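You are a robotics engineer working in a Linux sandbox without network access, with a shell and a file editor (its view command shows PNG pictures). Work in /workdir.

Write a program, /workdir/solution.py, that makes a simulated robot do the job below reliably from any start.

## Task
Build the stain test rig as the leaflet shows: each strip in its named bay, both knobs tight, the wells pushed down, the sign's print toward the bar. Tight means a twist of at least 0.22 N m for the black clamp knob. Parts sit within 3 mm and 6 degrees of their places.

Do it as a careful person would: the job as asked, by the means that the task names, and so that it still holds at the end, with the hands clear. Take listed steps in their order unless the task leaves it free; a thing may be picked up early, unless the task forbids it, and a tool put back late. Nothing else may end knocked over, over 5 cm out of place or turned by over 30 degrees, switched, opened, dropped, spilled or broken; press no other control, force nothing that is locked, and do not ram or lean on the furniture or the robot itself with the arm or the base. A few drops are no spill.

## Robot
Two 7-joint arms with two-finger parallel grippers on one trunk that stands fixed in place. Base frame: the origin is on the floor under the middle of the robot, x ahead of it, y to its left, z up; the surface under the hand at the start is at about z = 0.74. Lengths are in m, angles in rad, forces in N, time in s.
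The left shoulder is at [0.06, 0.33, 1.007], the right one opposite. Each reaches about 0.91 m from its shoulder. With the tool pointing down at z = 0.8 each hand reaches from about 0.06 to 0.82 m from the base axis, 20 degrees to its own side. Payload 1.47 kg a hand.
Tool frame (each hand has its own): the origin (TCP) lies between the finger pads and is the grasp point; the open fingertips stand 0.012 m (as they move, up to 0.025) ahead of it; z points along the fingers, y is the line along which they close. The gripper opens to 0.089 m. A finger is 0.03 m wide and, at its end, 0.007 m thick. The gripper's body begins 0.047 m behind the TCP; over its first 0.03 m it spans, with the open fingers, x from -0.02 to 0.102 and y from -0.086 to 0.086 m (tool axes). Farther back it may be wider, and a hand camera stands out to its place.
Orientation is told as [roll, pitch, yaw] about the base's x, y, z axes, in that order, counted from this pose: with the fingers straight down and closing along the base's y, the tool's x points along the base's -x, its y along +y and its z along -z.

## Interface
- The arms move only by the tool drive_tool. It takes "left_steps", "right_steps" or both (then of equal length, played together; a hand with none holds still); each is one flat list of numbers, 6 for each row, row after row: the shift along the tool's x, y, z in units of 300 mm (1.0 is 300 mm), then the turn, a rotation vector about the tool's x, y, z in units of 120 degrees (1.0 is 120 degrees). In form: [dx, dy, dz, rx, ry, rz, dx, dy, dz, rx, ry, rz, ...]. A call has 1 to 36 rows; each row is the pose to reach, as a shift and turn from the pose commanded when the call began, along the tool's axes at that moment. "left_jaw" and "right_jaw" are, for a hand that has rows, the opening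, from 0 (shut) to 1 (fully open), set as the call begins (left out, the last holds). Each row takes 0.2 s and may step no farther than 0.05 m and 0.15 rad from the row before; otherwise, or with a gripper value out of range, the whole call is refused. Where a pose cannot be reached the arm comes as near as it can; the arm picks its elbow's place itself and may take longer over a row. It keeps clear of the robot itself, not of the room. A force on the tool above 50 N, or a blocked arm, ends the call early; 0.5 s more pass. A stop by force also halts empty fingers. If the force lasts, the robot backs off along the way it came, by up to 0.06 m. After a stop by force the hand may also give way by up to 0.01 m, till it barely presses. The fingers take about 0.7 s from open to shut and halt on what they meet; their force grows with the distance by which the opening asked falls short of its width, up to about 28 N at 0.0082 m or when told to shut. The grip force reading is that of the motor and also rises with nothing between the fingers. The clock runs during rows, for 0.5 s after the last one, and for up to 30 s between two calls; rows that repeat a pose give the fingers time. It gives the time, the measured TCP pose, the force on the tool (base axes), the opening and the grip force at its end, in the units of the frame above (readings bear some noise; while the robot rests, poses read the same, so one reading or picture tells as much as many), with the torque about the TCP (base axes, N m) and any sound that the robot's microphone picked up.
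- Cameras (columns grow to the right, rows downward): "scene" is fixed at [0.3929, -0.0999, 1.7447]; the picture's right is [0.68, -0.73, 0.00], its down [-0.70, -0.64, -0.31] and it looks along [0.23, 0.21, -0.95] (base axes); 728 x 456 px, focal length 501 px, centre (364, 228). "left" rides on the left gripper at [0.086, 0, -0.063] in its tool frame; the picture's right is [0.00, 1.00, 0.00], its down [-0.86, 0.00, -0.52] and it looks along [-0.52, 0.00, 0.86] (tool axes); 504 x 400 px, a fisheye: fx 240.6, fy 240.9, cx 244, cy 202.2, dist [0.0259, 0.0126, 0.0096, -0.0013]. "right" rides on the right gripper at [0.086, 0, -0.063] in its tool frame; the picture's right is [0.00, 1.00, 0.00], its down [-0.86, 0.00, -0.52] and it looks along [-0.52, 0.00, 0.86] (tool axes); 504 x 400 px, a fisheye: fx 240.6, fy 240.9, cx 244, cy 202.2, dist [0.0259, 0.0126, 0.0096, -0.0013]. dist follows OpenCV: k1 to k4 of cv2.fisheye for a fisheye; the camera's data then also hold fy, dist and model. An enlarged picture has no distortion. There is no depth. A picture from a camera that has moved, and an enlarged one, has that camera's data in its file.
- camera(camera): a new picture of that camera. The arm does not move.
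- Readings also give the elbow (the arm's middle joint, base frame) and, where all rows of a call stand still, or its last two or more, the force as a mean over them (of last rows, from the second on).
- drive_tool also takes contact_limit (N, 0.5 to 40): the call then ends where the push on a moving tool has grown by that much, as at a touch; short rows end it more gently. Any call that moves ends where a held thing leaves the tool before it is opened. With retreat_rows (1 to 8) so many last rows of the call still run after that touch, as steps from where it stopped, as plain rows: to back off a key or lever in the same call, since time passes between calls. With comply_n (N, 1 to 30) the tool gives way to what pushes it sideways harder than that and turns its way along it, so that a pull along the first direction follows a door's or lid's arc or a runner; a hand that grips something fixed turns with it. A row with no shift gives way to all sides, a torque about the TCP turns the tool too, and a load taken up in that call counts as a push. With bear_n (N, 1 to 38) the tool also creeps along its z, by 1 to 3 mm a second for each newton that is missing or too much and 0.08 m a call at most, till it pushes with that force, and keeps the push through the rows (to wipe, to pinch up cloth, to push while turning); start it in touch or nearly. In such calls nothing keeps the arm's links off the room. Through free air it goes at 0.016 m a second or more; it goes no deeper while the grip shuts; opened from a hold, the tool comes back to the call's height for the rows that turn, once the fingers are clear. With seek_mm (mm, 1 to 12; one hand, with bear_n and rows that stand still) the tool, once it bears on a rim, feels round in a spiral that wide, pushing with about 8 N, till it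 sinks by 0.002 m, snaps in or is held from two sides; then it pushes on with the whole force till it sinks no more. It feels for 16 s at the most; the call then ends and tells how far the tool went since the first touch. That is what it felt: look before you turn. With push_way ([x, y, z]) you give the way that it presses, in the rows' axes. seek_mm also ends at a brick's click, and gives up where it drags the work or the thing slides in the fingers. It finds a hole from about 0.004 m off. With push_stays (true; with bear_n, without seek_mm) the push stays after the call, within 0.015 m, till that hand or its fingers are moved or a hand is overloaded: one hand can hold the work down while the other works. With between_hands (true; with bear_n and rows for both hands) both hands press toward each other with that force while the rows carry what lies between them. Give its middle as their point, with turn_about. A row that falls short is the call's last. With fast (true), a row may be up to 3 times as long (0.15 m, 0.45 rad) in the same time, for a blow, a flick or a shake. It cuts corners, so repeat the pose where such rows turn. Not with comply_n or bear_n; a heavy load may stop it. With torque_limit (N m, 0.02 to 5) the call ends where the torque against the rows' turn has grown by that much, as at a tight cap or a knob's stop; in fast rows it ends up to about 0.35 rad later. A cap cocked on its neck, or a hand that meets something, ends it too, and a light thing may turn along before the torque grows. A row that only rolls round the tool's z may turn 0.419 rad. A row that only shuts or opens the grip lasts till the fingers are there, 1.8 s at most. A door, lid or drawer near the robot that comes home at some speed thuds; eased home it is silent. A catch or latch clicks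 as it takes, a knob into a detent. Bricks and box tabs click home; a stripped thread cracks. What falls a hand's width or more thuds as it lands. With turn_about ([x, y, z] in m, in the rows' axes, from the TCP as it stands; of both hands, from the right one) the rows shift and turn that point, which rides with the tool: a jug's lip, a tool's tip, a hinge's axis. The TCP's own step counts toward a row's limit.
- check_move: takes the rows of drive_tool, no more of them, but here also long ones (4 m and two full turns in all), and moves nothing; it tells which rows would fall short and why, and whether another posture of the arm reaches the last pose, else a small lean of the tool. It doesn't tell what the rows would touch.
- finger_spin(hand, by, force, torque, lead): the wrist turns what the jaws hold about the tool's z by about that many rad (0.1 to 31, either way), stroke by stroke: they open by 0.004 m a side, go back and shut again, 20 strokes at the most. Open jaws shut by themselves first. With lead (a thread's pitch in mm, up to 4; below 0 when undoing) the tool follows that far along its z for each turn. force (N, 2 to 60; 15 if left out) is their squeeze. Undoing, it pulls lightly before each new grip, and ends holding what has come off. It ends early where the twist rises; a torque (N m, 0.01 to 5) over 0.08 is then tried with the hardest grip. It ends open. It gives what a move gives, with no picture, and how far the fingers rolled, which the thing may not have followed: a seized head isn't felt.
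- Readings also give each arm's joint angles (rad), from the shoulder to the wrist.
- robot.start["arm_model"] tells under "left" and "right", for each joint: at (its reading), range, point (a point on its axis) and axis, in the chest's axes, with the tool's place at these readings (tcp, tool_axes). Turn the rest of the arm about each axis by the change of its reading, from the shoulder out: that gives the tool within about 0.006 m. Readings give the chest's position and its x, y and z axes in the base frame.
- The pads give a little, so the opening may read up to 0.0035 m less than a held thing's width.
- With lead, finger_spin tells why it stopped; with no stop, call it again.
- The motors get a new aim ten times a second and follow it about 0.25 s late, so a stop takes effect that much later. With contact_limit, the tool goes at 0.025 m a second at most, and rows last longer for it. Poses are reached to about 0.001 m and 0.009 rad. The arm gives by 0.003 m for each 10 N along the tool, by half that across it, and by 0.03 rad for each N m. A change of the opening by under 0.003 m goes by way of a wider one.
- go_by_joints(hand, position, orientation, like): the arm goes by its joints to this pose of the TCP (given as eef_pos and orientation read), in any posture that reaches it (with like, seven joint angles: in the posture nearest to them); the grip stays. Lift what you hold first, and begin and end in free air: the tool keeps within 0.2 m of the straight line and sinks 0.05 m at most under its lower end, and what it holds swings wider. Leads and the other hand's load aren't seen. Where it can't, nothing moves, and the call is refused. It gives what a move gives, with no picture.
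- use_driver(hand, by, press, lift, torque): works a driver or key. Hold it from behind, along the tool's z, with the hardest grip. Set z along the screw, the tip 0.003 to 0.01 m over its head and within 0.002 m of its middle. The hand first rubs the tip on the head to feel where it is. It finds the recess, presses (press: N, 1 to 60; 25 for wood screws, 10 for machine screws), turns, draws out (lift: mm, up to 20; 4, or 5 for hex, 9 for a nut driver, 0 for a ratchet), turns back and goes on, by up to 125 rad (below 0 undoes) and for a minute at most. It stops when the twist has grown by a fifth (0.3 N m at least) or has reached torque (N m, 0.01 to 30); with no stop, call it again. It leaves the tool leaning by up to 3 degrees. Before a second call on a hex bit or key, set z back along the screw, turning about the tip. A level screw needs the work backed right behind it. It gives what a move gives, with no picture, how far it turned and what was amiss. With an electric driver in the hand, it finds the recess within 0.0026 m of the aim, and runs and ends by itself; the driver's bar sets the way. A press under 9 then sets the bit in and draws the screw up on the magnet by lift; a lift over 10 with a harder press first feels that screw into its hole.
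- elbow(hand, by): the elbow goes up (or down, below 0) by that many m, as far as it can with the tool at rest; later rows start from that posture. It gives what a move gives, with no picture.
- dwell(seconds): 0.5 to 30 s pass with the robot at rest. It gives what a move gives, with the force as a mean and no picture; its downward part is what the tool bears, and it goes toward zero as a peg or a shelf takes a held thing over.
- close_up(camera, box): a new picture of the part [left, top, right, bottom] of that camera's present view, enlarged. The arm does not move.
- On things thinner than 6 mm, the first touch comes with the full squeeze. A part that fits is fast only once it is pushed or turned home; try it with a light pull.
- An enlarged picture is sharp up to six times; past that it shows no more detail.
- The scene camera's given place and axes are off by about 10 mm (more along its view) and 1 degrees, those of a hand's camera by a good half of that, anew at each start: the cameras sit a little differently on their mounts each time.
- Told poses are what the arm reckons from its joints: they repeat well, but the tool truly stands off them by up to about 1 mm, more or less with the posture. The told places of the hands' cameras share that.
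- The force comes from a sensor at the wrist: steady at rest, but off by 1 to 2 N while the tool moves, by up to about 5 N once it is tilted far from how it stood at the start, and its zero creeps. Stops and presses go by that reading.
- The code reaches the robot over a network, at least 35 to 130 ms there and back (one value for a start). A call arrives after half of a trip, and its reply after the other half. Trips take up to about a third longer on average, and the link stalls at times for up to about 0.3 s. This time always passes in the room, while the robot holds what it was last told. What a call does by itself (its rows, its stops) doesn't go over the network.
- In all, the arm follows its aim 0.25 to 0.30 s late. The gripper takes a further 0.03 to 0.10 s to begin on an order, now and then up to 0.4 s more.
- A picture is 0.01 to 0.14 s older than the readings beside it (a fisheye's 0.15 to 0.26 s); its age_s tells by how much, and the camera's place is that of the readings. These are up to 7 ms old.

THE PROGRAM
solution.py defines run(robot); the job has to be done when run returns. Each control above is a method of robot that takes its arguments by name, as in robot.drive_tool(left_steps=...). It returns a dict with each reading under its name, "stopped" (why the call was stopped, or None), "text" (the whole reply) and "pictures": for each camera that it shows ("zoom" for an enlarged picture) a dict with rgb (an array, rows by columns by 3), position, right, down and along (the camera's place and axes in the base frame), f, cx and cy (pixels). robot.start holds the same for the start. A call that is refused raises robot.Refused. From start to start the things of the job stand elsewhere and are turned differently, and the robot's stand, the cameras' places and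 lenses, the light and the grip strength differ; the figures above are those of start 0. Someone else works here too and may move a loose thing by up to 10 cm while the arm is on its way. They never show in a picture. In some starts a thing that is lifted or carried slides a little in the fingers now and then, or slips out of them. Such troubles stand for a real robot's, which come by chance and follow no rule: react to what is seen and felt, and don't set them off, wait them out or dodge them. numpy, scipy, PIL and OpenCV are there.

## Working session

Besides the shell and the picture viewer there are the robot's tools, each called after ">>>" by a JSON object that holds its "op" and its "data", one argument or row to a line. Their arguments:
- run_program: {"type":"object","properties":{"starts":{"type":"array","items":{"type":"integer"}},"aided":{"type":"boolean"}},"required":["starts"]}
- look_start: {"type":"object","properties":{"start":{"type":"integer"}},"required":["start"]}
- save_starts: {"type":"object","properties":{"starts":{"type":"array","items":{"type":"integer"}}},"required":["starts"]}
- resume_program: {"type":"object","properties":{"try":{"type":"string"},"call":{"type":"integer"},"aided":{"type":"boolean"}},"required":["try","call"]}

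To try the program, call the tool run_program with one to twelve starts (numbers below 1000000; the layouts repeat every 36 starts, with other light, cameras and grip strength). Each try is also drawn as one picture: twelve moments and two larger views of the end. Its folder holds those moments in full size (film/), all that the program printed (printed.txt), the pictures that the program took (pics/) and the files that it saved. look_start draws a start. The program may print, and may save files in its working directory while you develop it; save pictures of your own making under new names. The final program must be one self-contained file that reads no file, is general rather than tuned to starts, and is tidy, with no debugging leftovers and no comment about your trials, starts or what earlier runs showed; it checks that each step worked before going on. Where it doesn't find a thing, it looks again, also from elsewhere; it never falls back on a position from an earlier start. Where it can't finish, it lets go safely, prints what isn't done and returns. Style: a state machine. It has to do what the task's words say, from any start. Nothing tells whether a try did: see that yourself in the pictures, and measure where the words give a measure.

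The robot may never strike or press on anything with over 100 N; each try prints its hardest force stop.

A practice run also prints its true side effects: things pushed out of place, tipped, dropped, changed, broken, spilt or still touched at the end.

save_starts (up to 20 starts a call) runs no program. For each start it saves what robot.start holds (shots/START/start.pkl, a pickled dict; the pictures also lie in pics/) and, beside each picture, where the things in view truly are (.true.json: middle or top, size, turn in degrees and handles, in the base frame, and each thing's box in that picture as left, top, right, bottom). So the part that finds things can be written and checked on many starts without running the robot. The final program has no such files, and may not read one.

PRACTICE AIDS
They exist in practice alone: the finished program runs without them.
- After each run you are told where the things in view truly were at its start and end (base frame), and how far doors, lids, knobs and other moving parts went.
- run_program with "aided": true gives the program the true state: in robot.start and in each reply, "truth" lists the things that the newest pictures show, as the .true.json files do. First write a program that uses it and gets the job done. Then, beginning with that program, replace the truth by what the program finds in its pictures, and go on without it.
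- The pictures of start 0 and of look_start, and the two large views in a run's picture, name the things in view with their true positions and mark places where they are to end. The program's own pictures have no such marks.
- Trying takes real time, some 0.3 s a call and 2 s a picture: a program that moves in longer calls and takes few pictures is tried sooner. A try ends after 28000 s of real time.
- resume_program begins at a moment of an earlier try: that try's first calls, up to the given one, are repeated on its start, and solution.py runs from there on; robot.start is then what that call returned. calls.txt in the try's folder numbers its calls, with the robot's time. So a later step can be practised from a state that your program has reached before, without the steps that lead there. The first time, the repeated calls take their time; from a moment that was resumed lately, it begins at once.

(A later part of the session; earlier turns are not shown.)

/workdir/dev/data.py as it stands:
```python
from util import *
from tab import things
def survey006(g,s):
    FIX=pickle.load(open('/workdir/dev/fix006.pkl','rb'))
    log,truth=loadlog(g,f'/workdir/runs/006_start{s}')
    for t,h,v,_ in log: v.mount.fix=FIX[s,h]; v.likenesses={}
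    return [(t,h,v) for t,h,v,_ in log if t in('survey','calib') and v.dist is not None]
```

```bash
cd /workdir && ls runs | tail -30; cat last.sh; cut -c1-200 runs/011_start3/trace.txt | head -150
```

```text
003_start1
004_start2
005_start2
006_start0
006_start1
006_start15
006_start3
007_start2
008_start2
009_start2
010_start2
011_start0
011_start1
011_start2
011_start3
012_start1
013_start1
014_start10
014_start11
014_start4
014_start5
014_start6
014_start7
014_start8
014_start9
cat $(ls -d /workdir/runs/* | tail -1)/printed.txt
SURVEY call 0 view 0 left [0.4563 0.0813 1.0444] 0.0889
    wall 0.48900000000000016 rig [ 0.4814 -0.0827] 174.7 clamp[ 0.718 -0.107  0.757]-94/0 sign[0.678 0.157 0.783]-95/0 plast[0.518 0.077 0.752]-83/0 pine [0.52  0.267 0.752]-68/0 compo[0.862 0.165 0.7
CHOOSE call 51 view 14 left [0.3939 0.0024 0.9055] 0.0889
    plan left  slants 0 0 open 66 cost 0.05 [0.5181 0.0771 0.7521] [ 0.5575 -0.0848  0.7675] cpu 0.2
APPROACH call 51 view 14 left [0.3939 0.0024 0.9055] 0.0889
    fit approach plastic strip v [14] sup 0.77 seen 1.00 [ 0.3 -0.7 -1.5] [0.6 0.1 0.2]
GRASP call 55 view 15 left [0.5185 0.0776 0.8472] 0.0661
CARRY call 59 view 15 left [0.5169 0.0763 0.8056] 0.05
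    fit line_up plastic strip v [15] sup 0.76 seen 0.82 [0.  1.4 2.3] [-0.3 -0.1 -0.1]
    fit line_up plastic strip v [15] sup 0.88 seen 0.81 [0.3 0.8 1.7] [-0.8  0.  -0.3]
    fit refit_rig rig v [15, 16] sup 0.87 seen 0.82 [ 0.5  0.  -0.3] [ 0.1  0.1 -0. ]
SEAT call 64 view 17 left [ 0.5572 -0.0846  0.8673] 0.05
    fit line_up plastic strip v [17] sup 0.88 seen 0.81 [-0.4 -0.  -0.1] [ 0.  0. -0.]
    fit line_up plastic strip v [17] sup 0.88 seen 0.81 [-0.4 -0.  -0.1] [ 0.  0. -0.]
    fit refit_rig rig v [17, 18] sup 0.79 seen 0.71 [-0.2  0.   0.2] [ 0.2  0.1 -0. ]
    call 70 drive_tool t 107.6 stopped in row 9 (left hand): the force on the tool changed by as much   [0.5572, -0.0844, 0.7858] [0.0, 0.2, 0.4] 0.05
CHECK call 71 view 19 left [ 0.5572 -0.0844  0.7858] 0.0584
    fit refit_rig rig v [19, 20] sup 0.83 seen 0.87 [-0.1 -0.1 -0.3] [ 0.1  0.1 -0. ]
    fit sits plastic strip v [19] sup 0.74 seen 1.00 [-0.3  0.3 -1.1] [-1.  -0.   0.1]
>> done: plastic strip in its bay
CHOOSE call 74 view 21 left [ 0.557  -0.0852  0.8559] 0.0584
    plan left  slants 1 0 open 66 cost 0.01 [0.52   0.2671 0.7519] [ 0.4817 -0.0777  0.7675] cpu 0.0
APPROACH call 74 view 21 left [ 0.557  -0.0852  0.8559] 0.0584
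    fit approach pine strip v [21] sup 0.87 seen 1.00 [-0.8  1.4  1.5] [ 0.5 -0.3  0.1]
GRASP call 78 view 22 left [0.52   0.2668 0.8461] 0.0665
    call 80 drive_tool t 120.8 stopped in row 16 (left hand): the force on the tool changed by as muc   [0.5209, 0.2678, 0.7777] [-0.2, 0.1, 0.5] 0.0665
>> pine strip in its bay, grasp: the fingers met something on their way down
RECOVER call 80 view 22 left [0.5209 0.2678 0.7777] 0.0665
SEARCH call 80 view 22 left [0.5209 0.2678 0.7777] 0.0665
    wall 0.48900000000000016 rig [ 0.4812 -0.0827] 174.7 clamp[ 0.718 -0.107  0.757]-94/0 compo[0.862 0.165 0.752]127/0 well[ 0.536 -0.292  0.758]-69/0 well[ 0.67  -0.43   0.759]178/0 well[ 0.571 -0.3
CHOOSE call 91 view 25 left [0.5199 0.2672 0.93  ] 0.0889
    plan left  slants 1 0 open 66 cost 0.02 [0.5168 0.1931 0.7509] [ 0.4817 -0.0777  0.7675] cpu 0.2
APPROACH call 91 view 25 left [0.5199 0.2672 0.93  ] 0.0889
    fit approach pine strip v [25] sup 0.77 seen 1.00 [ 0.5 -1.5 -0.2] [0.2 0.5 0. ]
GRASP call 95 view 26 left [0.5165 0.1928 0.8452] 0.0661
CARRY call 99 view 26 left [0.5152 0.1919 0.8063] 0.05
    fit line_up pine strip v [26] sup 0.93 seen 0.81 [0.2 0.9 1.5] [-0.8  0.3 -0.1]
    fit line_up pine strip v [26] sup 0.93 seen 0.81 [0.2 1.  1.5] [-0.8  0.3 -0.1]
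    fit refit_rig rig v [26, 27] sup 0.85 seen 0.70 [ 0.  -0.1  0. ] [ 0.1  0.2 -0. ]
SEAT call 104 view 28 left [ 0.4817 -0.0782  0.8663] 0.05
    fit line_up pine strip v [28] sup 0.93 seen 0.82 [-0.6 -0.  -0.2] [-0.   0.2 -0. ]
    fit line_up pine strip v [28] sup 0.93 seen 0.82 [-0.6 -0.  -0.2] [-0.   0.2 -0. ]
    fit refit_rig rig v [28, 29] sup 0.75 seen 0.65 [-0.2 -0.3  0.3] [ 0.1  0.2 -0. ]
    call 110 drive_tool t 167.3 stopped in row 8 (left hand): the force on the tool changed by as much   [0.4818, -0.0763, 0.7854] [-0.1, 0.1, -0.2] 0.05
CHECK call 111 view 30 left [ 0.4817 -0.0759  0.7855] 0.0581
    fit refit_rig rig v [30, 31] sup 0.84 seen 0.77 [-0.3  0.5  0.1] [0.  0.1 0.1]
    fit sits pine strip v [30] sup 0.97 seen 0.86 [-0.7  1.7  1.3] [0.6 0.2 0.2]
>> done: pine strip in its bay
CHOOSE call 114 view 32 left [ 0.4821 -0.076   0.8556] 0.0581
    plan left relay slants 34 33 open 66 cost 4.07 [0.8623 0.1647 0.7521] [0.627  0.286  0.7525] cpu 1.1
APPROACH call 114 view 32 left [ 0.4821 -0.076   0.8556] 0.0581
    fit approach composite strip v [32] sup 0.87 seen 1.00 [-0.5 -1.   0.1] [-0.8  0.1 -0. ]
GRASP call 120 view 33 left [0.8556 0.1666 0.8565] 0.0661
SET_DOWN call 124 view 33 left [0.8561 0.1668 0.8176] 0.0514
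    call 130 drive_tool t 202.8 stopped in row 12 (left hand): the force on the tool changed by as muc   [0.6314, 0.2808, 0.7816] [-0.4, -0.3, -0.1] 0.0514
SEARCH call 132 view 33 left [0.628  0.2808 0.8519] 0.0595
    wall 0.48900000000000016 rig [ 0.4817 -0.0829] 174.7 clamp[ 0.718 -0.107  0.757]-94/0 well[ 0.536 -0.292  0.758]-69/0 well[ 0.67  -0.43   0.759]178/0 well[ 0.571 -0.379  0.758]-70/0 knob[ 0.45  -0
CHOOSE call 143 view 36 left [0.6268 0.2864 0.9297] 0.0889
    plan left  slants 0 0 open 66 cost 0.05 [0.6307 0.2838 0.7513] [ 0.4065 -0.0709  0.7675] cpu 0.1
APPROACH call 143 view 36 left [0.6268 0.2864 0.9297] 0.0889
    fit approach composite strip v [36] sup 0.74 seen 1.00 [-0.2  1.1 -0.7] [-0.2  0.1 -0.1]
GRASP call 147 view 37 left [0.6301 0.284  0.846 ] 0.0655
CARRY call 151 view 37 left [0.6301 0.2836 0.8061] 0.05
    fit line_up composite strip v [37] sup 0.82 seen 0.86 [ 0.5 -1.7  2. ] [0.4 0.  0.1]
    fit line_up composite strip v [37] sup 0.82 seen 0.86 [ 0.5 -1.7  2. ] [0.4 0.  0.1]
    fit refit_rig rig v [37, 38] sup 0.84 seen 0.64 [ 0.4 -0.3  0.5] [-0.1  0.2  0. ]
SEAT call 156 view 39 left [ 0.406  -0.0711  0.8665] 0.05
    fit line_up composite strip v [39] sup 0.83 seen 0.82 [-0.1  0.1  0.2] [-0. -0.  0.]
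    fit line_up composite strip v [39] sup 0.83 seen 0.82 [-0.1  0.1  0.2] [-0. -0.  0.]
    fit refit_rig rig v [39, 40] sup 0.74 seen 0.47 [ 0.2 -0.2  0.7] [-0.1  0.2  0. ]
    call 162 drive_tool t 249.9 stopped in row 8 (left hand): the force on the tool changed by as much   [0.4061, -0.0691, 0.7851] [-0.2, 0.4, 0.0] 0.05
CHECK call 163 view 41 left [ 0.4061 -0.0691  0.7851] 0.0584
    fit refit_rig rig v [41, 42] sup 0.86 seen 0.67 [-0.2 -0.3  0.2] [-0.1  0.2 -0.1]
    fit sits composite strip v [41] sup 1.00 seen 1.00 [-0.5  0.4  0.6] [ 0.7 -0.   0.1]
>> done: composite strip in its bay
CHOOSE call 166 view 43 left [ 0.4058 -0.0685  0.8551] 0.0584
    plan right  slants 0 0 open 62 cost 0.21 [ 0.718  -0.1074  0.7569] [ 0.4819 -0.077   0.785 ] cpu 0.1
APPROACH call 166 view 43 left [ 0.4058 -0.0685  0.8551] 0.0584
    fit approach clamp bar v [43] sup 0.98 seen 0.88 [ 0.2 -0.2  0.8] [-0.  0. -0.]
GRASP call 174 view 44 right [ 0.7179 -0.1077  0.8533] 0.0619
CARRY call 178 view 44 right [ 0.7174 -0.1081  0.815 ] 0.0458
    fit line_up clamp bar v [44] sup 0.97 seen 0.77 [-0.3  0.4 -0.2] [-0.  -0.1  0.1]
    fit line_up clamp bar v [44] sup 0.97 seen 0.77 [-0.3  0.4 -0.2] [-0.  -0.1  0.1]
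    fit refit_rig rig v [44, 45] sup 0.99 seen 0.19 [2.6 0.8 0.1] [ 0.   0.  -0.1]
SEAT call 183 view 46 right [ 0.4821 -0.0771  0.8617] 0.0458
    fit line_up clamp bar v [46] sup 0.97 seen 0.77 [ 0.2 -0.1  0.2] [ 0. -0.  0.]
    fit line_up clamp bar v [46] sup 0.97 seen 0.77 [ 0.2 -0.1  0.2] [ 0. -0.  0.]
    fit refit_rig rig v [46, 47] sup 0.95 seen 0.21 [ 0.  -0.1  0.2] [-0.   0.1 -0. ]
    call 189 drive_tool t 286.4 stopped in row 16 (right hand): the force on the tool changed by as mu   [0.4788, -0.0774, 0.8107] [-0.4, 0.6, -2.4] 0.0458
SEAT call 190 view 48 right [ 0.4786 -0.0776  0.8447] 0.0458
    fit line_up clamp bar v [48] sup 0.99 seen 0.78 [-0.1 -0.  -0.3] [ 0.  -0.9  0. ]
    fit line_up clamp bar v [48] sup 0.99 seen 0.78 [-0.1 -0.  -0.3] [ 0.  -0.9  0. ]
    fit refit_rig rig v [48, 49] sup 0.96 seen 0.22 [-0.1 -0.   0.2] [-0.  0. -0.]
    call 196 drive_tool t 296.8 stopped in row 19 (right hand): the force on the tool changed by as mu   [0.4786, -0.0769, 0.8077] [-0.2, 0.6, -2.5] 0.0458
CHECK call 197 view 50 right [ 0.4787 -0.0769  0.8076] 0.0536
    fit refit_rig rig v [50, 51] sup 0.86 seen 0.46 [-0.  -0.1  0.3] [ 0.  -0.1 -0.1]
    fit sits clamp bar v [50] sup 0.96 seen 0.86 [-0.3  0.   0.2] [0. 0. 0.]
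>> done: clamp bar on the studs
CHOOSE call 200 view 52 right [ 0.4792 -0.0766  0.8778] 0.0536
    plan right  slants 0 0 open 51 cost -0.01 [ 0.4497 -0.2599  0.751 ] [ 0.6187 -0.0908  0.801 ] cpu 0.4
APPROACH call 200 view 52 right [ 0.4792 -0.0766  0.8778] 0.0536
    fit approach knob v [52] sup 0.93 seen 1.00 [-0.3 -0.1  0.8] [ 0.1  0.  -8.6]
GRASP call 204 view 53 right [ 0.4499 -0.2598  0.8459] 0.0508
CARRY call 208 view 53 right [ 0.4497 -0.2603  0.8074] 0.0347
    fit line_up knob v [53] sup 1.00 seen 0.73 [ 0.2 -0.4  0.1] [-0.  -0.4 -0. ]
    fit line_up knob v [53] sup 1.00 seen 0.73 [ 0.2 -0.4  0.1] [-0.  -0.4 -0. ]
    fit refit_rig rig v [53, 54] sup 0.67 seen 0.40 [-0.1  0.2  0.5] [-0.  -0.1  0.1]
SEAT call 213 view 55 right [ 0.6189 -0.0909  0.8653] 0.0347
    fit line_up knob v [55] sup 0.99 seen 0.73 [0.2 0.2 0.1] [ 0.  -0.1 -0. ]
    fit line_up knob v [55] sup 0.99 seen 0.73 [0.2 0.3 0.1] [ 0.  -0.1 -0. ]
    fit refit_rig rig v [55, 56] sup 0.61 seen 0.34 [0.  0.4 0.6] [-0.1 -0.  -0. ]
    call 219 drive_tool t 327.8 stopped in row 9 (right hand): the force on the tool changed by as muc   [0.6191, -0.0911, 0.8289] [0.0, 0.9, 0.4] 0.0347
TIGHTEN call 220 view 57 right [ 0.6191 -0.0911  0.8289] 0.043
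    call 224 finger_spin t 396.8 None  19.897 [0.6196, -0.0907, 0.8259] [0.3, 0.5, -0.3] 0.0522
    call 225 finger_spin t 458.1 None  15.708 [0.6188, -0.0909, 0.8247] [-0.3, 0.6, -0.4] 0.0522
    call 226 finger_spin t 492.1 the twist at the wrist rose to the torque asked for  2.304 [0.6196, -0.0909, 0.8246] [-0.5, 0.3, -0.5] 0.0532
    call 227 finger_spin t 505.8 the twist at the wrist rose to the torque asked for  0.349 [0.6196, -0.0912, 0.8247] [-0.3, 0.5, -0.2] 0.0542
CHECK call 227 view 57 right [ 0.6196 -0.0912  0.8247] 0.0542
    fit refit_rig rig v [57, 58] sup 0.87 seen 0.40 [ 0.5 -0.3 -0.1] [ 0.1 -0.  -0.3]
    fit sits knob v [57] sup 0.78 seen 1.00 [-0.9  0.2  0.9] [ 0.  -0.1 -2.3]
>> done: knob 1 tight
CHOOSE call 230 view 59 right [ 0.6193 -0.0911  0.8953] 0.0542
    plan right  slants 0 0 open 51 cost -0.01 [ 0.4393 -0.4762  0.7514] [ 0.3397 -0.0634  0.801 ] cpu 0.1
APPROACH call 230 view 59 right [ 0.6193 -0.0911  0.8953] 0.0542
    fit approach knob v [59] sup 0.92 seen 1.00 [0.2 0.  0.6] [-0.2 -0.1 -1.4]
GRASP call 234 view 60 right [ 0.4386 -0.476   0.8457] 0.0511
CARRY call 238 view 60 right [ 0.4393 -0.476   0.8073] 0.0347
    fit line_up knob v [60] sup 0.77 seen 0.73 [ 0.5  0.  -0.3] [-0.1  0.2  0. ]
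    fit line_up knob v [60] sup 0.77 seen 0.73 [ 0.5  0.  -0.3] [-0.1  0.2  0. ]
    fit refit_rig rig v [60, 61] sup 0.85 seen 0.28 [-0.8 -0.1  0.8] [-0.1 -0.   0. ]
SEAT call 243 view 62 right [ 0.3396 -0.0632  0.8658] 0.0347
    fit line_up knob v [62] sup 0.64 seen 0.73 [0.  0.1 0.1] [-0.1  0.1  0. ]
    fit line_up knob v [62] sup 0.64 seen 0.73 [0.  0.1 0.1] [-0.1  0.1  0. ]
    fit refit_rig rig v [62, 63] sup 0.79 seen 0.25 [-0.1  0.3  0.2] [-0.  0. -0.]
    call 249 drive_tool t 534.7 stopped in row 8 (right hand): the force on the tool changed by as muc   [0.3405, -0.0638, 0.8288] [-0.6, 0.5, 0.2] 0.0347
TIGHTEN call 250 view 64 right [ 0.3405 -0.0639  0.8288] 0.043
    call 254 finger_spin t 602.5 None  17.453 [0.3407, -0.064, 0.8262] [-0.6, 0.2, -0.4] 0.0522
    call 255 finger_spin t 663.9 None  15.708 [0.3404, -0.0634, 0.822] [-0.8, 0.3, -0.3] 0.0522
    call 256 finger_spin t 699.3 the twist at the wrist rose to the torque asked for  4.939 [0.3401, -0.0638, 0.8212] [-0.5, 0.4, -0.2] 0.0525
    call 257 finger_spin t 710.9 the twist at the wrist rose to the torque asked for  0.0 [0.3396, -0.0643, 0.8212] [-0.8, 0.1, -0.5] 0.0525
CHECK call 257 view 64 right [ 0.3396 -0.0643  0.8212] 0.0525
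    fit refit_rig rig v [64, 65] sup 0.93 seen 0.31 [ 0.4  0.3 -0.2] [-0.   0.   0.1]
    fit sits knob v [64] sup 0.87 seen 1.00 [ 0.1 -0.2  0.8] [ 0.1 -0.1 -0.1]
>> done: knob 2 tight
CHOOSE call 260 view 66 right [ 0.3388 -0.0639  0.891 ] 0.0525
    plan right  slants 0 0 open 46 cost -0.01 [ 0.5355 -0.292   0.758 ] [ 0.555  -0.0855  0.798 ] cpu 0.1
APPROACH call 260 view 66 right [ 0.3388 -0.0639  0.891 ] 0.0525
    fit approach well v [66] sup 0.94 seen 0.87 [-0.3 -0.3  0.4] [-0.   0.1  6.5]
GRASP call 264 view 67 right [ 0.5358 -0.2918  0.857 ] 0.0465
CARRY call 268 view 67 right [ 0.536  -0.2922  0.8183] 0.0301
```

```bash
cd /workdir && cat dev/ed.py dev/util.py dev/drops.py dev/f1.py dev/p1.py; for i in 0 1 2; do echo; cut -c1-160 runs/011_start$i/printed.txt | head -16; done
```

```text
def sub(path,*pairs):
    path='/workdir/'+path; s=open(path).read()
    for a,b in zip(pairs[::2],pairs[1::2]):
        assert s.count(a)==1,(path,a,s.count(a))
        s=s.replace(a,b)
    open(path,'w').write(s)
def cut(path,start,end,new):
    path='/workdir/'+path; s=open(path).read(); assert s.count(start)==1,(start,s.count(start)); i=s.index(start); j=s.index(end,i+1) if end else len(s)
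    open(path,'w').write(s[:i]+new+s[j:])
import sys,json,pickle,glob,os
sys.path.insert(0,'/workdir/dev')
import numpy as np, cv2
from PIL import Image
np.set_printoptions(precision=4,suppress=True,linewidth=170)
def load_src(names):
    g={}
    exec(''.join(open(f).read() for n in names for f in sorted(glob.glob(f'/workdir/src/{n}_*.py'))),g)
    return g
def pic(path):
    d=json.load(open(path.replace('.png','.json'))); d['rgb']=np.asarray(Image.open(path).convert('RGB')); return d
def ortho(v,T,xr,yr,res,z=0.0):
    """x to the right, y up, in frame T"""
    xs=np.arange(xr[0],xr[1],res); ys=np.arange(yr[1],yr[0],-res)
    G=np.stack(list(np.meshgrid(xs,ys))+[np.full((len(ys),len(xs)),z)],-1)
    uv=v.project(G@T[:3,:3].T+T[:3,3]).astype(np.float32)
    return cv2.remap(v.rgb,uv[...,0],uv[...,1],cv2.INTER_CUBIC)
def save(a,name,gain=1.0):
    if gain!=1: a=(255*(a/255.)**(1/gain)).astype('uint8')
    Image.fromarray(a).save('/workdir/view/'+name+'.png')
def grid(ims,cols):
    h=max(i.shape[0] for i in ims); w=max(i.shape[1] for i in ims)
    M=np.zeros((h*((len(ims)+cols-1)//cols),w*cols,3),'uint8')
    for k,i in enumerate(ims): M[h*(k//cols):h*(k//cols)+i.shape[0],w*(k%cols):w*(k%cols)+i.shape[1]]=i if i.ndim==3 else i[...,None]
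    return M
def overlay(g,v,shape,T,sc=1,gain=1.3,col=(0,255,0),im=None,n=500,solids=()):
    if im is None: im=cv2.resize((255*(v.rgb/255.)**(1/gain)).astype('uint8'),None,fx=sc,fy=sc,interpolation=cv2.INTER_CUBIC)
    P=g['apply'](T,shape.outline(g['apply'](g['inv'](T),v.eye),n)[0])
    P=P[v.shows(P,shape.at(T).solids+list(solids))]
    for p in v.project(P):
        x,y=((p+.5)*sc).astype(int); im[y,x]=col
    return im
def mkview(g,d,mount):
    v=g['View'].__new__(g['View']); v.__dict__.update({k:x for k,x in d.items() if k not in('tint','clear')}); v.mount=mount; v.likenesses={}
    if v.rgb.ndim<3: v.rgb=cv2.imdecode(v.rgb,cv2.IMREAD_UNCHANGED)
    return v
def loadlog(g,path):
    D=pickle.load(open(path+'/log.pkl','rb')); M={h:g['Mount'](f) for h,f in D['fix'].items()}
    return [(tag,h,mkview(g,d,M[h]),tool) for tag,h,d,tool in D['log']],D['truth']
def loadrun(g,path):
    D=pickle.load(open(path+'/log.pkl','rb')); M={h:g['Mount'](f) for h,f in D['fix'].items()}
    D['views']=[mkview(g,d,M[h]) for tag,h,d,tool in D['log']]; return D
from util import *
def drops(g,runs=None):
    for path in sorted(glob.glob('/workdir/runs/014_start*'),key=lambda p:int(p.split('start')[1])):
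        s=int(path.split('start')[1])
        if runs and s not in runs: continue
        D=loadrun(g,path); seen=[]; D['fallen']=[]
        for i,d in enumerate(D['drops']):
            key=d['kind'].split()[0]+' test' if 'strip' in d['kind'] else d['kind']
            c=[t for t in d['truth'] if key in t['name']]
            known=[p[:3,3] for n,p,b in d['parts'] if n==d['kind']]+[p for n,p in seen if n==d['kind']]
            c=[t for t in c if all(np.linalg.norm(t['centre']-p)>.012 for p in known)]
            c=sorted(c,key=lambda t:np.linalg.norm(t['centre']-d['place']))
            t=c[0] if c and np.linalg.norm(c[0]['centre'][:2]-d['place'][:2])<.22 else None
            if t: seen.append((d['kind'],np.array(t['centre'])))
            yield f'{s}.{i}',D,d,[D['views'][n] for n in d['views']],t
def crop(v,c,r,n=130,im=None,sc=1):
    p=v.project(np.array(c,float)); h=max(12,int(r*v.focal[0]/np.linalg.norm(v.eye-c)))
    if im is None: im=(255*(v.rgb/255.)**(1/1.4)).astype('uint8')
    return cv2.resize(cv2.getRectSubPix(im,(2*h*sc,2*h*sc),tuple(((p+.5)*sc-.5).tolist())),(n,n),interpolation=cv2.INTER_AREA if 2*h*sc>n else cv2.INTER_CUBIC)
if __name__=='__main__':
    g=load_src('abcdef'); ims=[]
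    for name,D,d,V,t in drops(g):
        if not t: continue
        v=(g['nearest'](V,np.array(t['centre']),1) or V)[0]
        im=crop(v,t['centre'],max(t['size'])*.6+.025); cv2.putText(im,name,(2,12),0,.45,(0,255,0)); ims.append(im)
    save(grid(ims,10),'a1')
from drops import *
import time
g=load_src('abcdef'); globals().update({k:v for k,v in g.items() if k not in('grid','__name__','__builtins__')}); K={k.name:k for k in NEEDED}; ims=[]
for name,D,d,V,t in drops(g,[int(a) for a in sys.argv[2:]]):
    kind=K[d['kind']]
    first=[s for s in D['states'] if s[0]=='choose'][0][3]
    things=[Part(K[n],p) for n,p,b in d['parts']]+[Part(BASE,d['rig'])]+D['fallen']+[Part(K[n].holder,level(*p[:2,3],TABLE_Z,yaw_of(p))) for n,p,b in first['parts'] if K[n].holder]
    known=together(p.shape for p in things if np.linalg.norm(p.pose[:3,3]-d['place'])<.35)
    G=flat_grid(d['place'][:2]-.2,d['place'][:2]+.2,CELL,TABLE_Z); P=np.vstack([p.skin for p in things]); c=np.rint((P[:,:2]-G[0,0,:2])/CELL).astype(int); ok=((c>=0)&(c<G.shape[:2])).all(1)
    H=G[...,2].copy(); np.maximum.at(H,tuple(c[ok].T),P[ok,2]); G[...,2]=ndimage.grey_dilation(H,5)
    floor=G[(np.linalg.norm(G[...,:2]-d['place'][:2],axis=-1)<.2)&(G[...,0]<.82)]
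    t0=time.time(); ps=fallen_poses(V,kind,known,floor,6); t1=time.time()
    tip=min(6,.2/kind.size.max())
    fs=[fit(V,kind.shape,p,spread(1.5,1.5,1.5,tip,tip,tip),known.solids,200) for p in ps]
    colour=(kind.colour[0],tuple(1.7*np.array(kind.colour[1])))
    ls=[likeness(V,colour,apply(f.pose,.8*kind.skin)).mean() for f in fs]
    k=int(np.argmax([f.support*min(l,.6)*min(f.seen,.6) for f,l in zip(fs,ls)])); f=fs[k]
    e=lambda f:np.linalg.norm(f.pose[:3,3]-t['centre'])*1e3 if t else 999
    print(name,kind.name[:5],'%.1fs'%(t1-t0),'k',k,'err %.1f tilt %.0f/%s sup %.2f seen %.2f like %.2f'%(e(f),tilt_of(f.pose)/DEG,t and t['tilt'],f.support,f.seen,ls[k]),'| false',max([(round(x.support,2),round(float(l),2)) for x,l in zip(fs,ls) if e(x)>15],default=''),flush=True)
    if e(f)<10: D['fallen'].append(Part(kind,f.pose))
    c=t['centre'] if t else f.pose[:3,3]; v=(nearest(V,np.array(c),1) or V)[0]
    im=crop(v,c,kind.size.max()*.6+.02,im=overlay(g,v,kind.shape,f.pose,sc=2,n=900),sc=2); cv2.putText(im,name,(2,12),0,.45,(255,0,255)); ims.append(im)
save(grid(ims,10),sys.argv[1])
from data import *
import time,types
g=load_src('abcdefghi'); globals().update({k:v for k,v in g.items() if not k.startswith('__')})
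def world(s):
    T=things(s); room=Room(); link=Link(types.SimpleNamespace(start=pickle.load(open(f'shots/{s}/start.pkl','rb'))))
    arms=[Arm(link,h,room) for h in('left','right')]
    P=lambda n:[level(*t['centre'],t['yaw']*DEG) for t in T if n in t['name']]
    if not P('rig base'): return None,None
    room.rig=P('rig base')[0]; room.rig[2,3]=.755
    room.wall_y=(P('letter tile')[0][1,3]+1.07) if P('letter tile') else .55
    bar=(P('clamp bar')+P('bar rest'))[0]
    L=[l for l in P('leaflet') if l[1,3]>-.4]
    L=level(*L[0][:2,3],.74,yaw_of(L[0]))@shift(0,-.09) if L else level(bar[0,3]+.075,bar[1,3],.74,-np.pi/2)
    room.leaflet=Part(LEAFLET,L@LEAFLET.rests[0])
    for k,n in ((CLAMP_BAR,'clamp bar'),(TEST_SIGN,'test sign'),(STRIPS['plastic'],'plastic'),(STRIPS['pine'],'pine test'),(STRIPS['composite'],'composite'),(CLAMP_KNOB,'knob'),(STAIN_WELL,'well')):
        room.parts+=[Part(k,p) for p in P(n)]
    G=room.ground; room.table=(G[...,0]>.2)&(G[...,0]<1.04)&(G[...,1]<room.wall_y)&~room.footprint(room.leaflet.skin,.005); room.bare=room.table&(G[...,1]>room.wall_y-1.04)&~room.taken(.005)
    return room,arms
STEPS=[(STRIPS[n],shift(x,ROW_Y,.0125)) for n,x in BAY_X.items()]+[(CLAMP_BAR,shift(0,ROW_Y,.03))]+[(CLAMP_KNOB,shift(x,ROW_Y,.046)) for x in STUD_X]+[(STAIN_WELL,shift(x,ROW_Y,.043)) for x in BAY_X.values()]+[(TEST_SIGN,shift(0,SLOT_Y,.03))]
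if __name__=='__main__':
  for s in range(int(sys.argv[1]),int(sys.argv[2])):
    room,arms=world(s); o=[]; t=time.time()
    if room is None: continue
    for k,loc in STEPS:
        if not room.loose(k): o.append('-'); continue
        p=room.loose(k)[0]; m=final_move(arms,room,p,p.pose,room.rig@loc)
        o.append('%s%d'%(m.arm.side[0],round(slant((m.start@m.hold)[:3,:3])/DEG))+('n' if m.opening-m.width<.01 else '') if m else 'NO:%s(%.2f,%.2f,%d)'%(k.name[:4],*p.pose[:2,3],yaw_of(p.pose)/DEG))
        p.pose=room.rig@loc; p.built_in=True
    reach=[min(np.linalg.norm((apply(room.rig,(x,0,0))-a.shoulder)[:2]) for a in arms) for x in STUD_X]
    lf=min(np.linalg.norm((room.leaflet.skin[room.leaflet.skin[:,2]>.86]-apply(room.rig,(x,0,0)))[:,:2],axis=1).min() for x in STUD_X)
    print(s,*o,'| %.2f %.2f %.0fs'%(max(reach),lf,time.time()-t))

plastic strip in its bay, carry: stopped (left hand): the held thing left the tool; the commanded pose is now the measured one
plastic strip in its bay, choose: no plastic strip is in sight
plastic strip in its bay, choose: no plastic strip is in sight
plastic strip in its bay, choose: no plastic strip is in sight
plastic strip in its bay, choose: no plastic strip is in sight
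plastic strip in its bay, choose: no plastic strip is in sight
plastic strip in its bay, choose: no plastic strip is in sight
plastic strip in its bay, approach: the plastic strip is not where it was seen
plastic strip in its bay, choose: no plastic strip is in sight
plastic strip in its bay, choose: no plastic strip is in sight
plastic strip in its bay, choose: no plastic strip is in sight
plastic strip in its bay, choose: no plastic strip is in sight
plastic strip in its bay, choose: no plastic strip is in sight
plastic strip in its bay, choose: no plastic strip is in sight
Not done: plastic strip in its bay; pine strip in its bay; composite strip in its bay; clamp bar on the studs; knob 1 tight; knob 2 tight; well down on the plas

done: plastic strip in its bay
done: pine strip in its bay
done: composite strip in its bay
done: clamp bar on the studs
knob 1 tight, tighten: the knob has not stayed tight
knob 1 tight, seat: the knob does not go in
knob 1 tight, seat: the knob does not go in
knob 1 tight, seat: the knob does not go in
knob 1 tight, seat: the knob does not go in
knob 1 tight, seat: the knob does not go in
knob 1 tight, seat: the knob does not go in
knob 1 tight, seat: the knob does not go in
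knob 1 tight, seat: the knob does not go in
knob 1 tight, seat: the knob does not go in
knob 1 tight, seat: the knob does not go in
knob 1 tight, seat: the knob does not go in

done: plastic strip in its bay
pine strip in its bay, grasp: stopped in row 7 (left hand): the held thing left the tool; the commanded pose is now the measured one
done: pine strip in its bay
composite strip in its bay, seat: stopped in row 17 (left hand): the held thing left the tool; the commanded pose is now the measured one
composite strip in its bay, choose: no composite strip is in sight
composite strip in its bay, choose: no composite strip is in sight
composite strip in its bay, choose: no composite strip is in sight
composite strip in its bay, choose: no composite strip is in sight
composite strip in its bay, choose: no composite strip is in sight
composite strip in its bay, choose: no composite strip is in sight
composite strip in its bay, choose: no composite strip is in sight
composite strip in its bay, choose: no composite strip is in sight
composite strip in its bay, choose: no composite strip is in sight
composite strip in its bay, choose: no composite strip is in sight
composite strip in its bay, choose: no composite strip is in sight
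composite strip in its bay, choose: no composite strip is in sight
```

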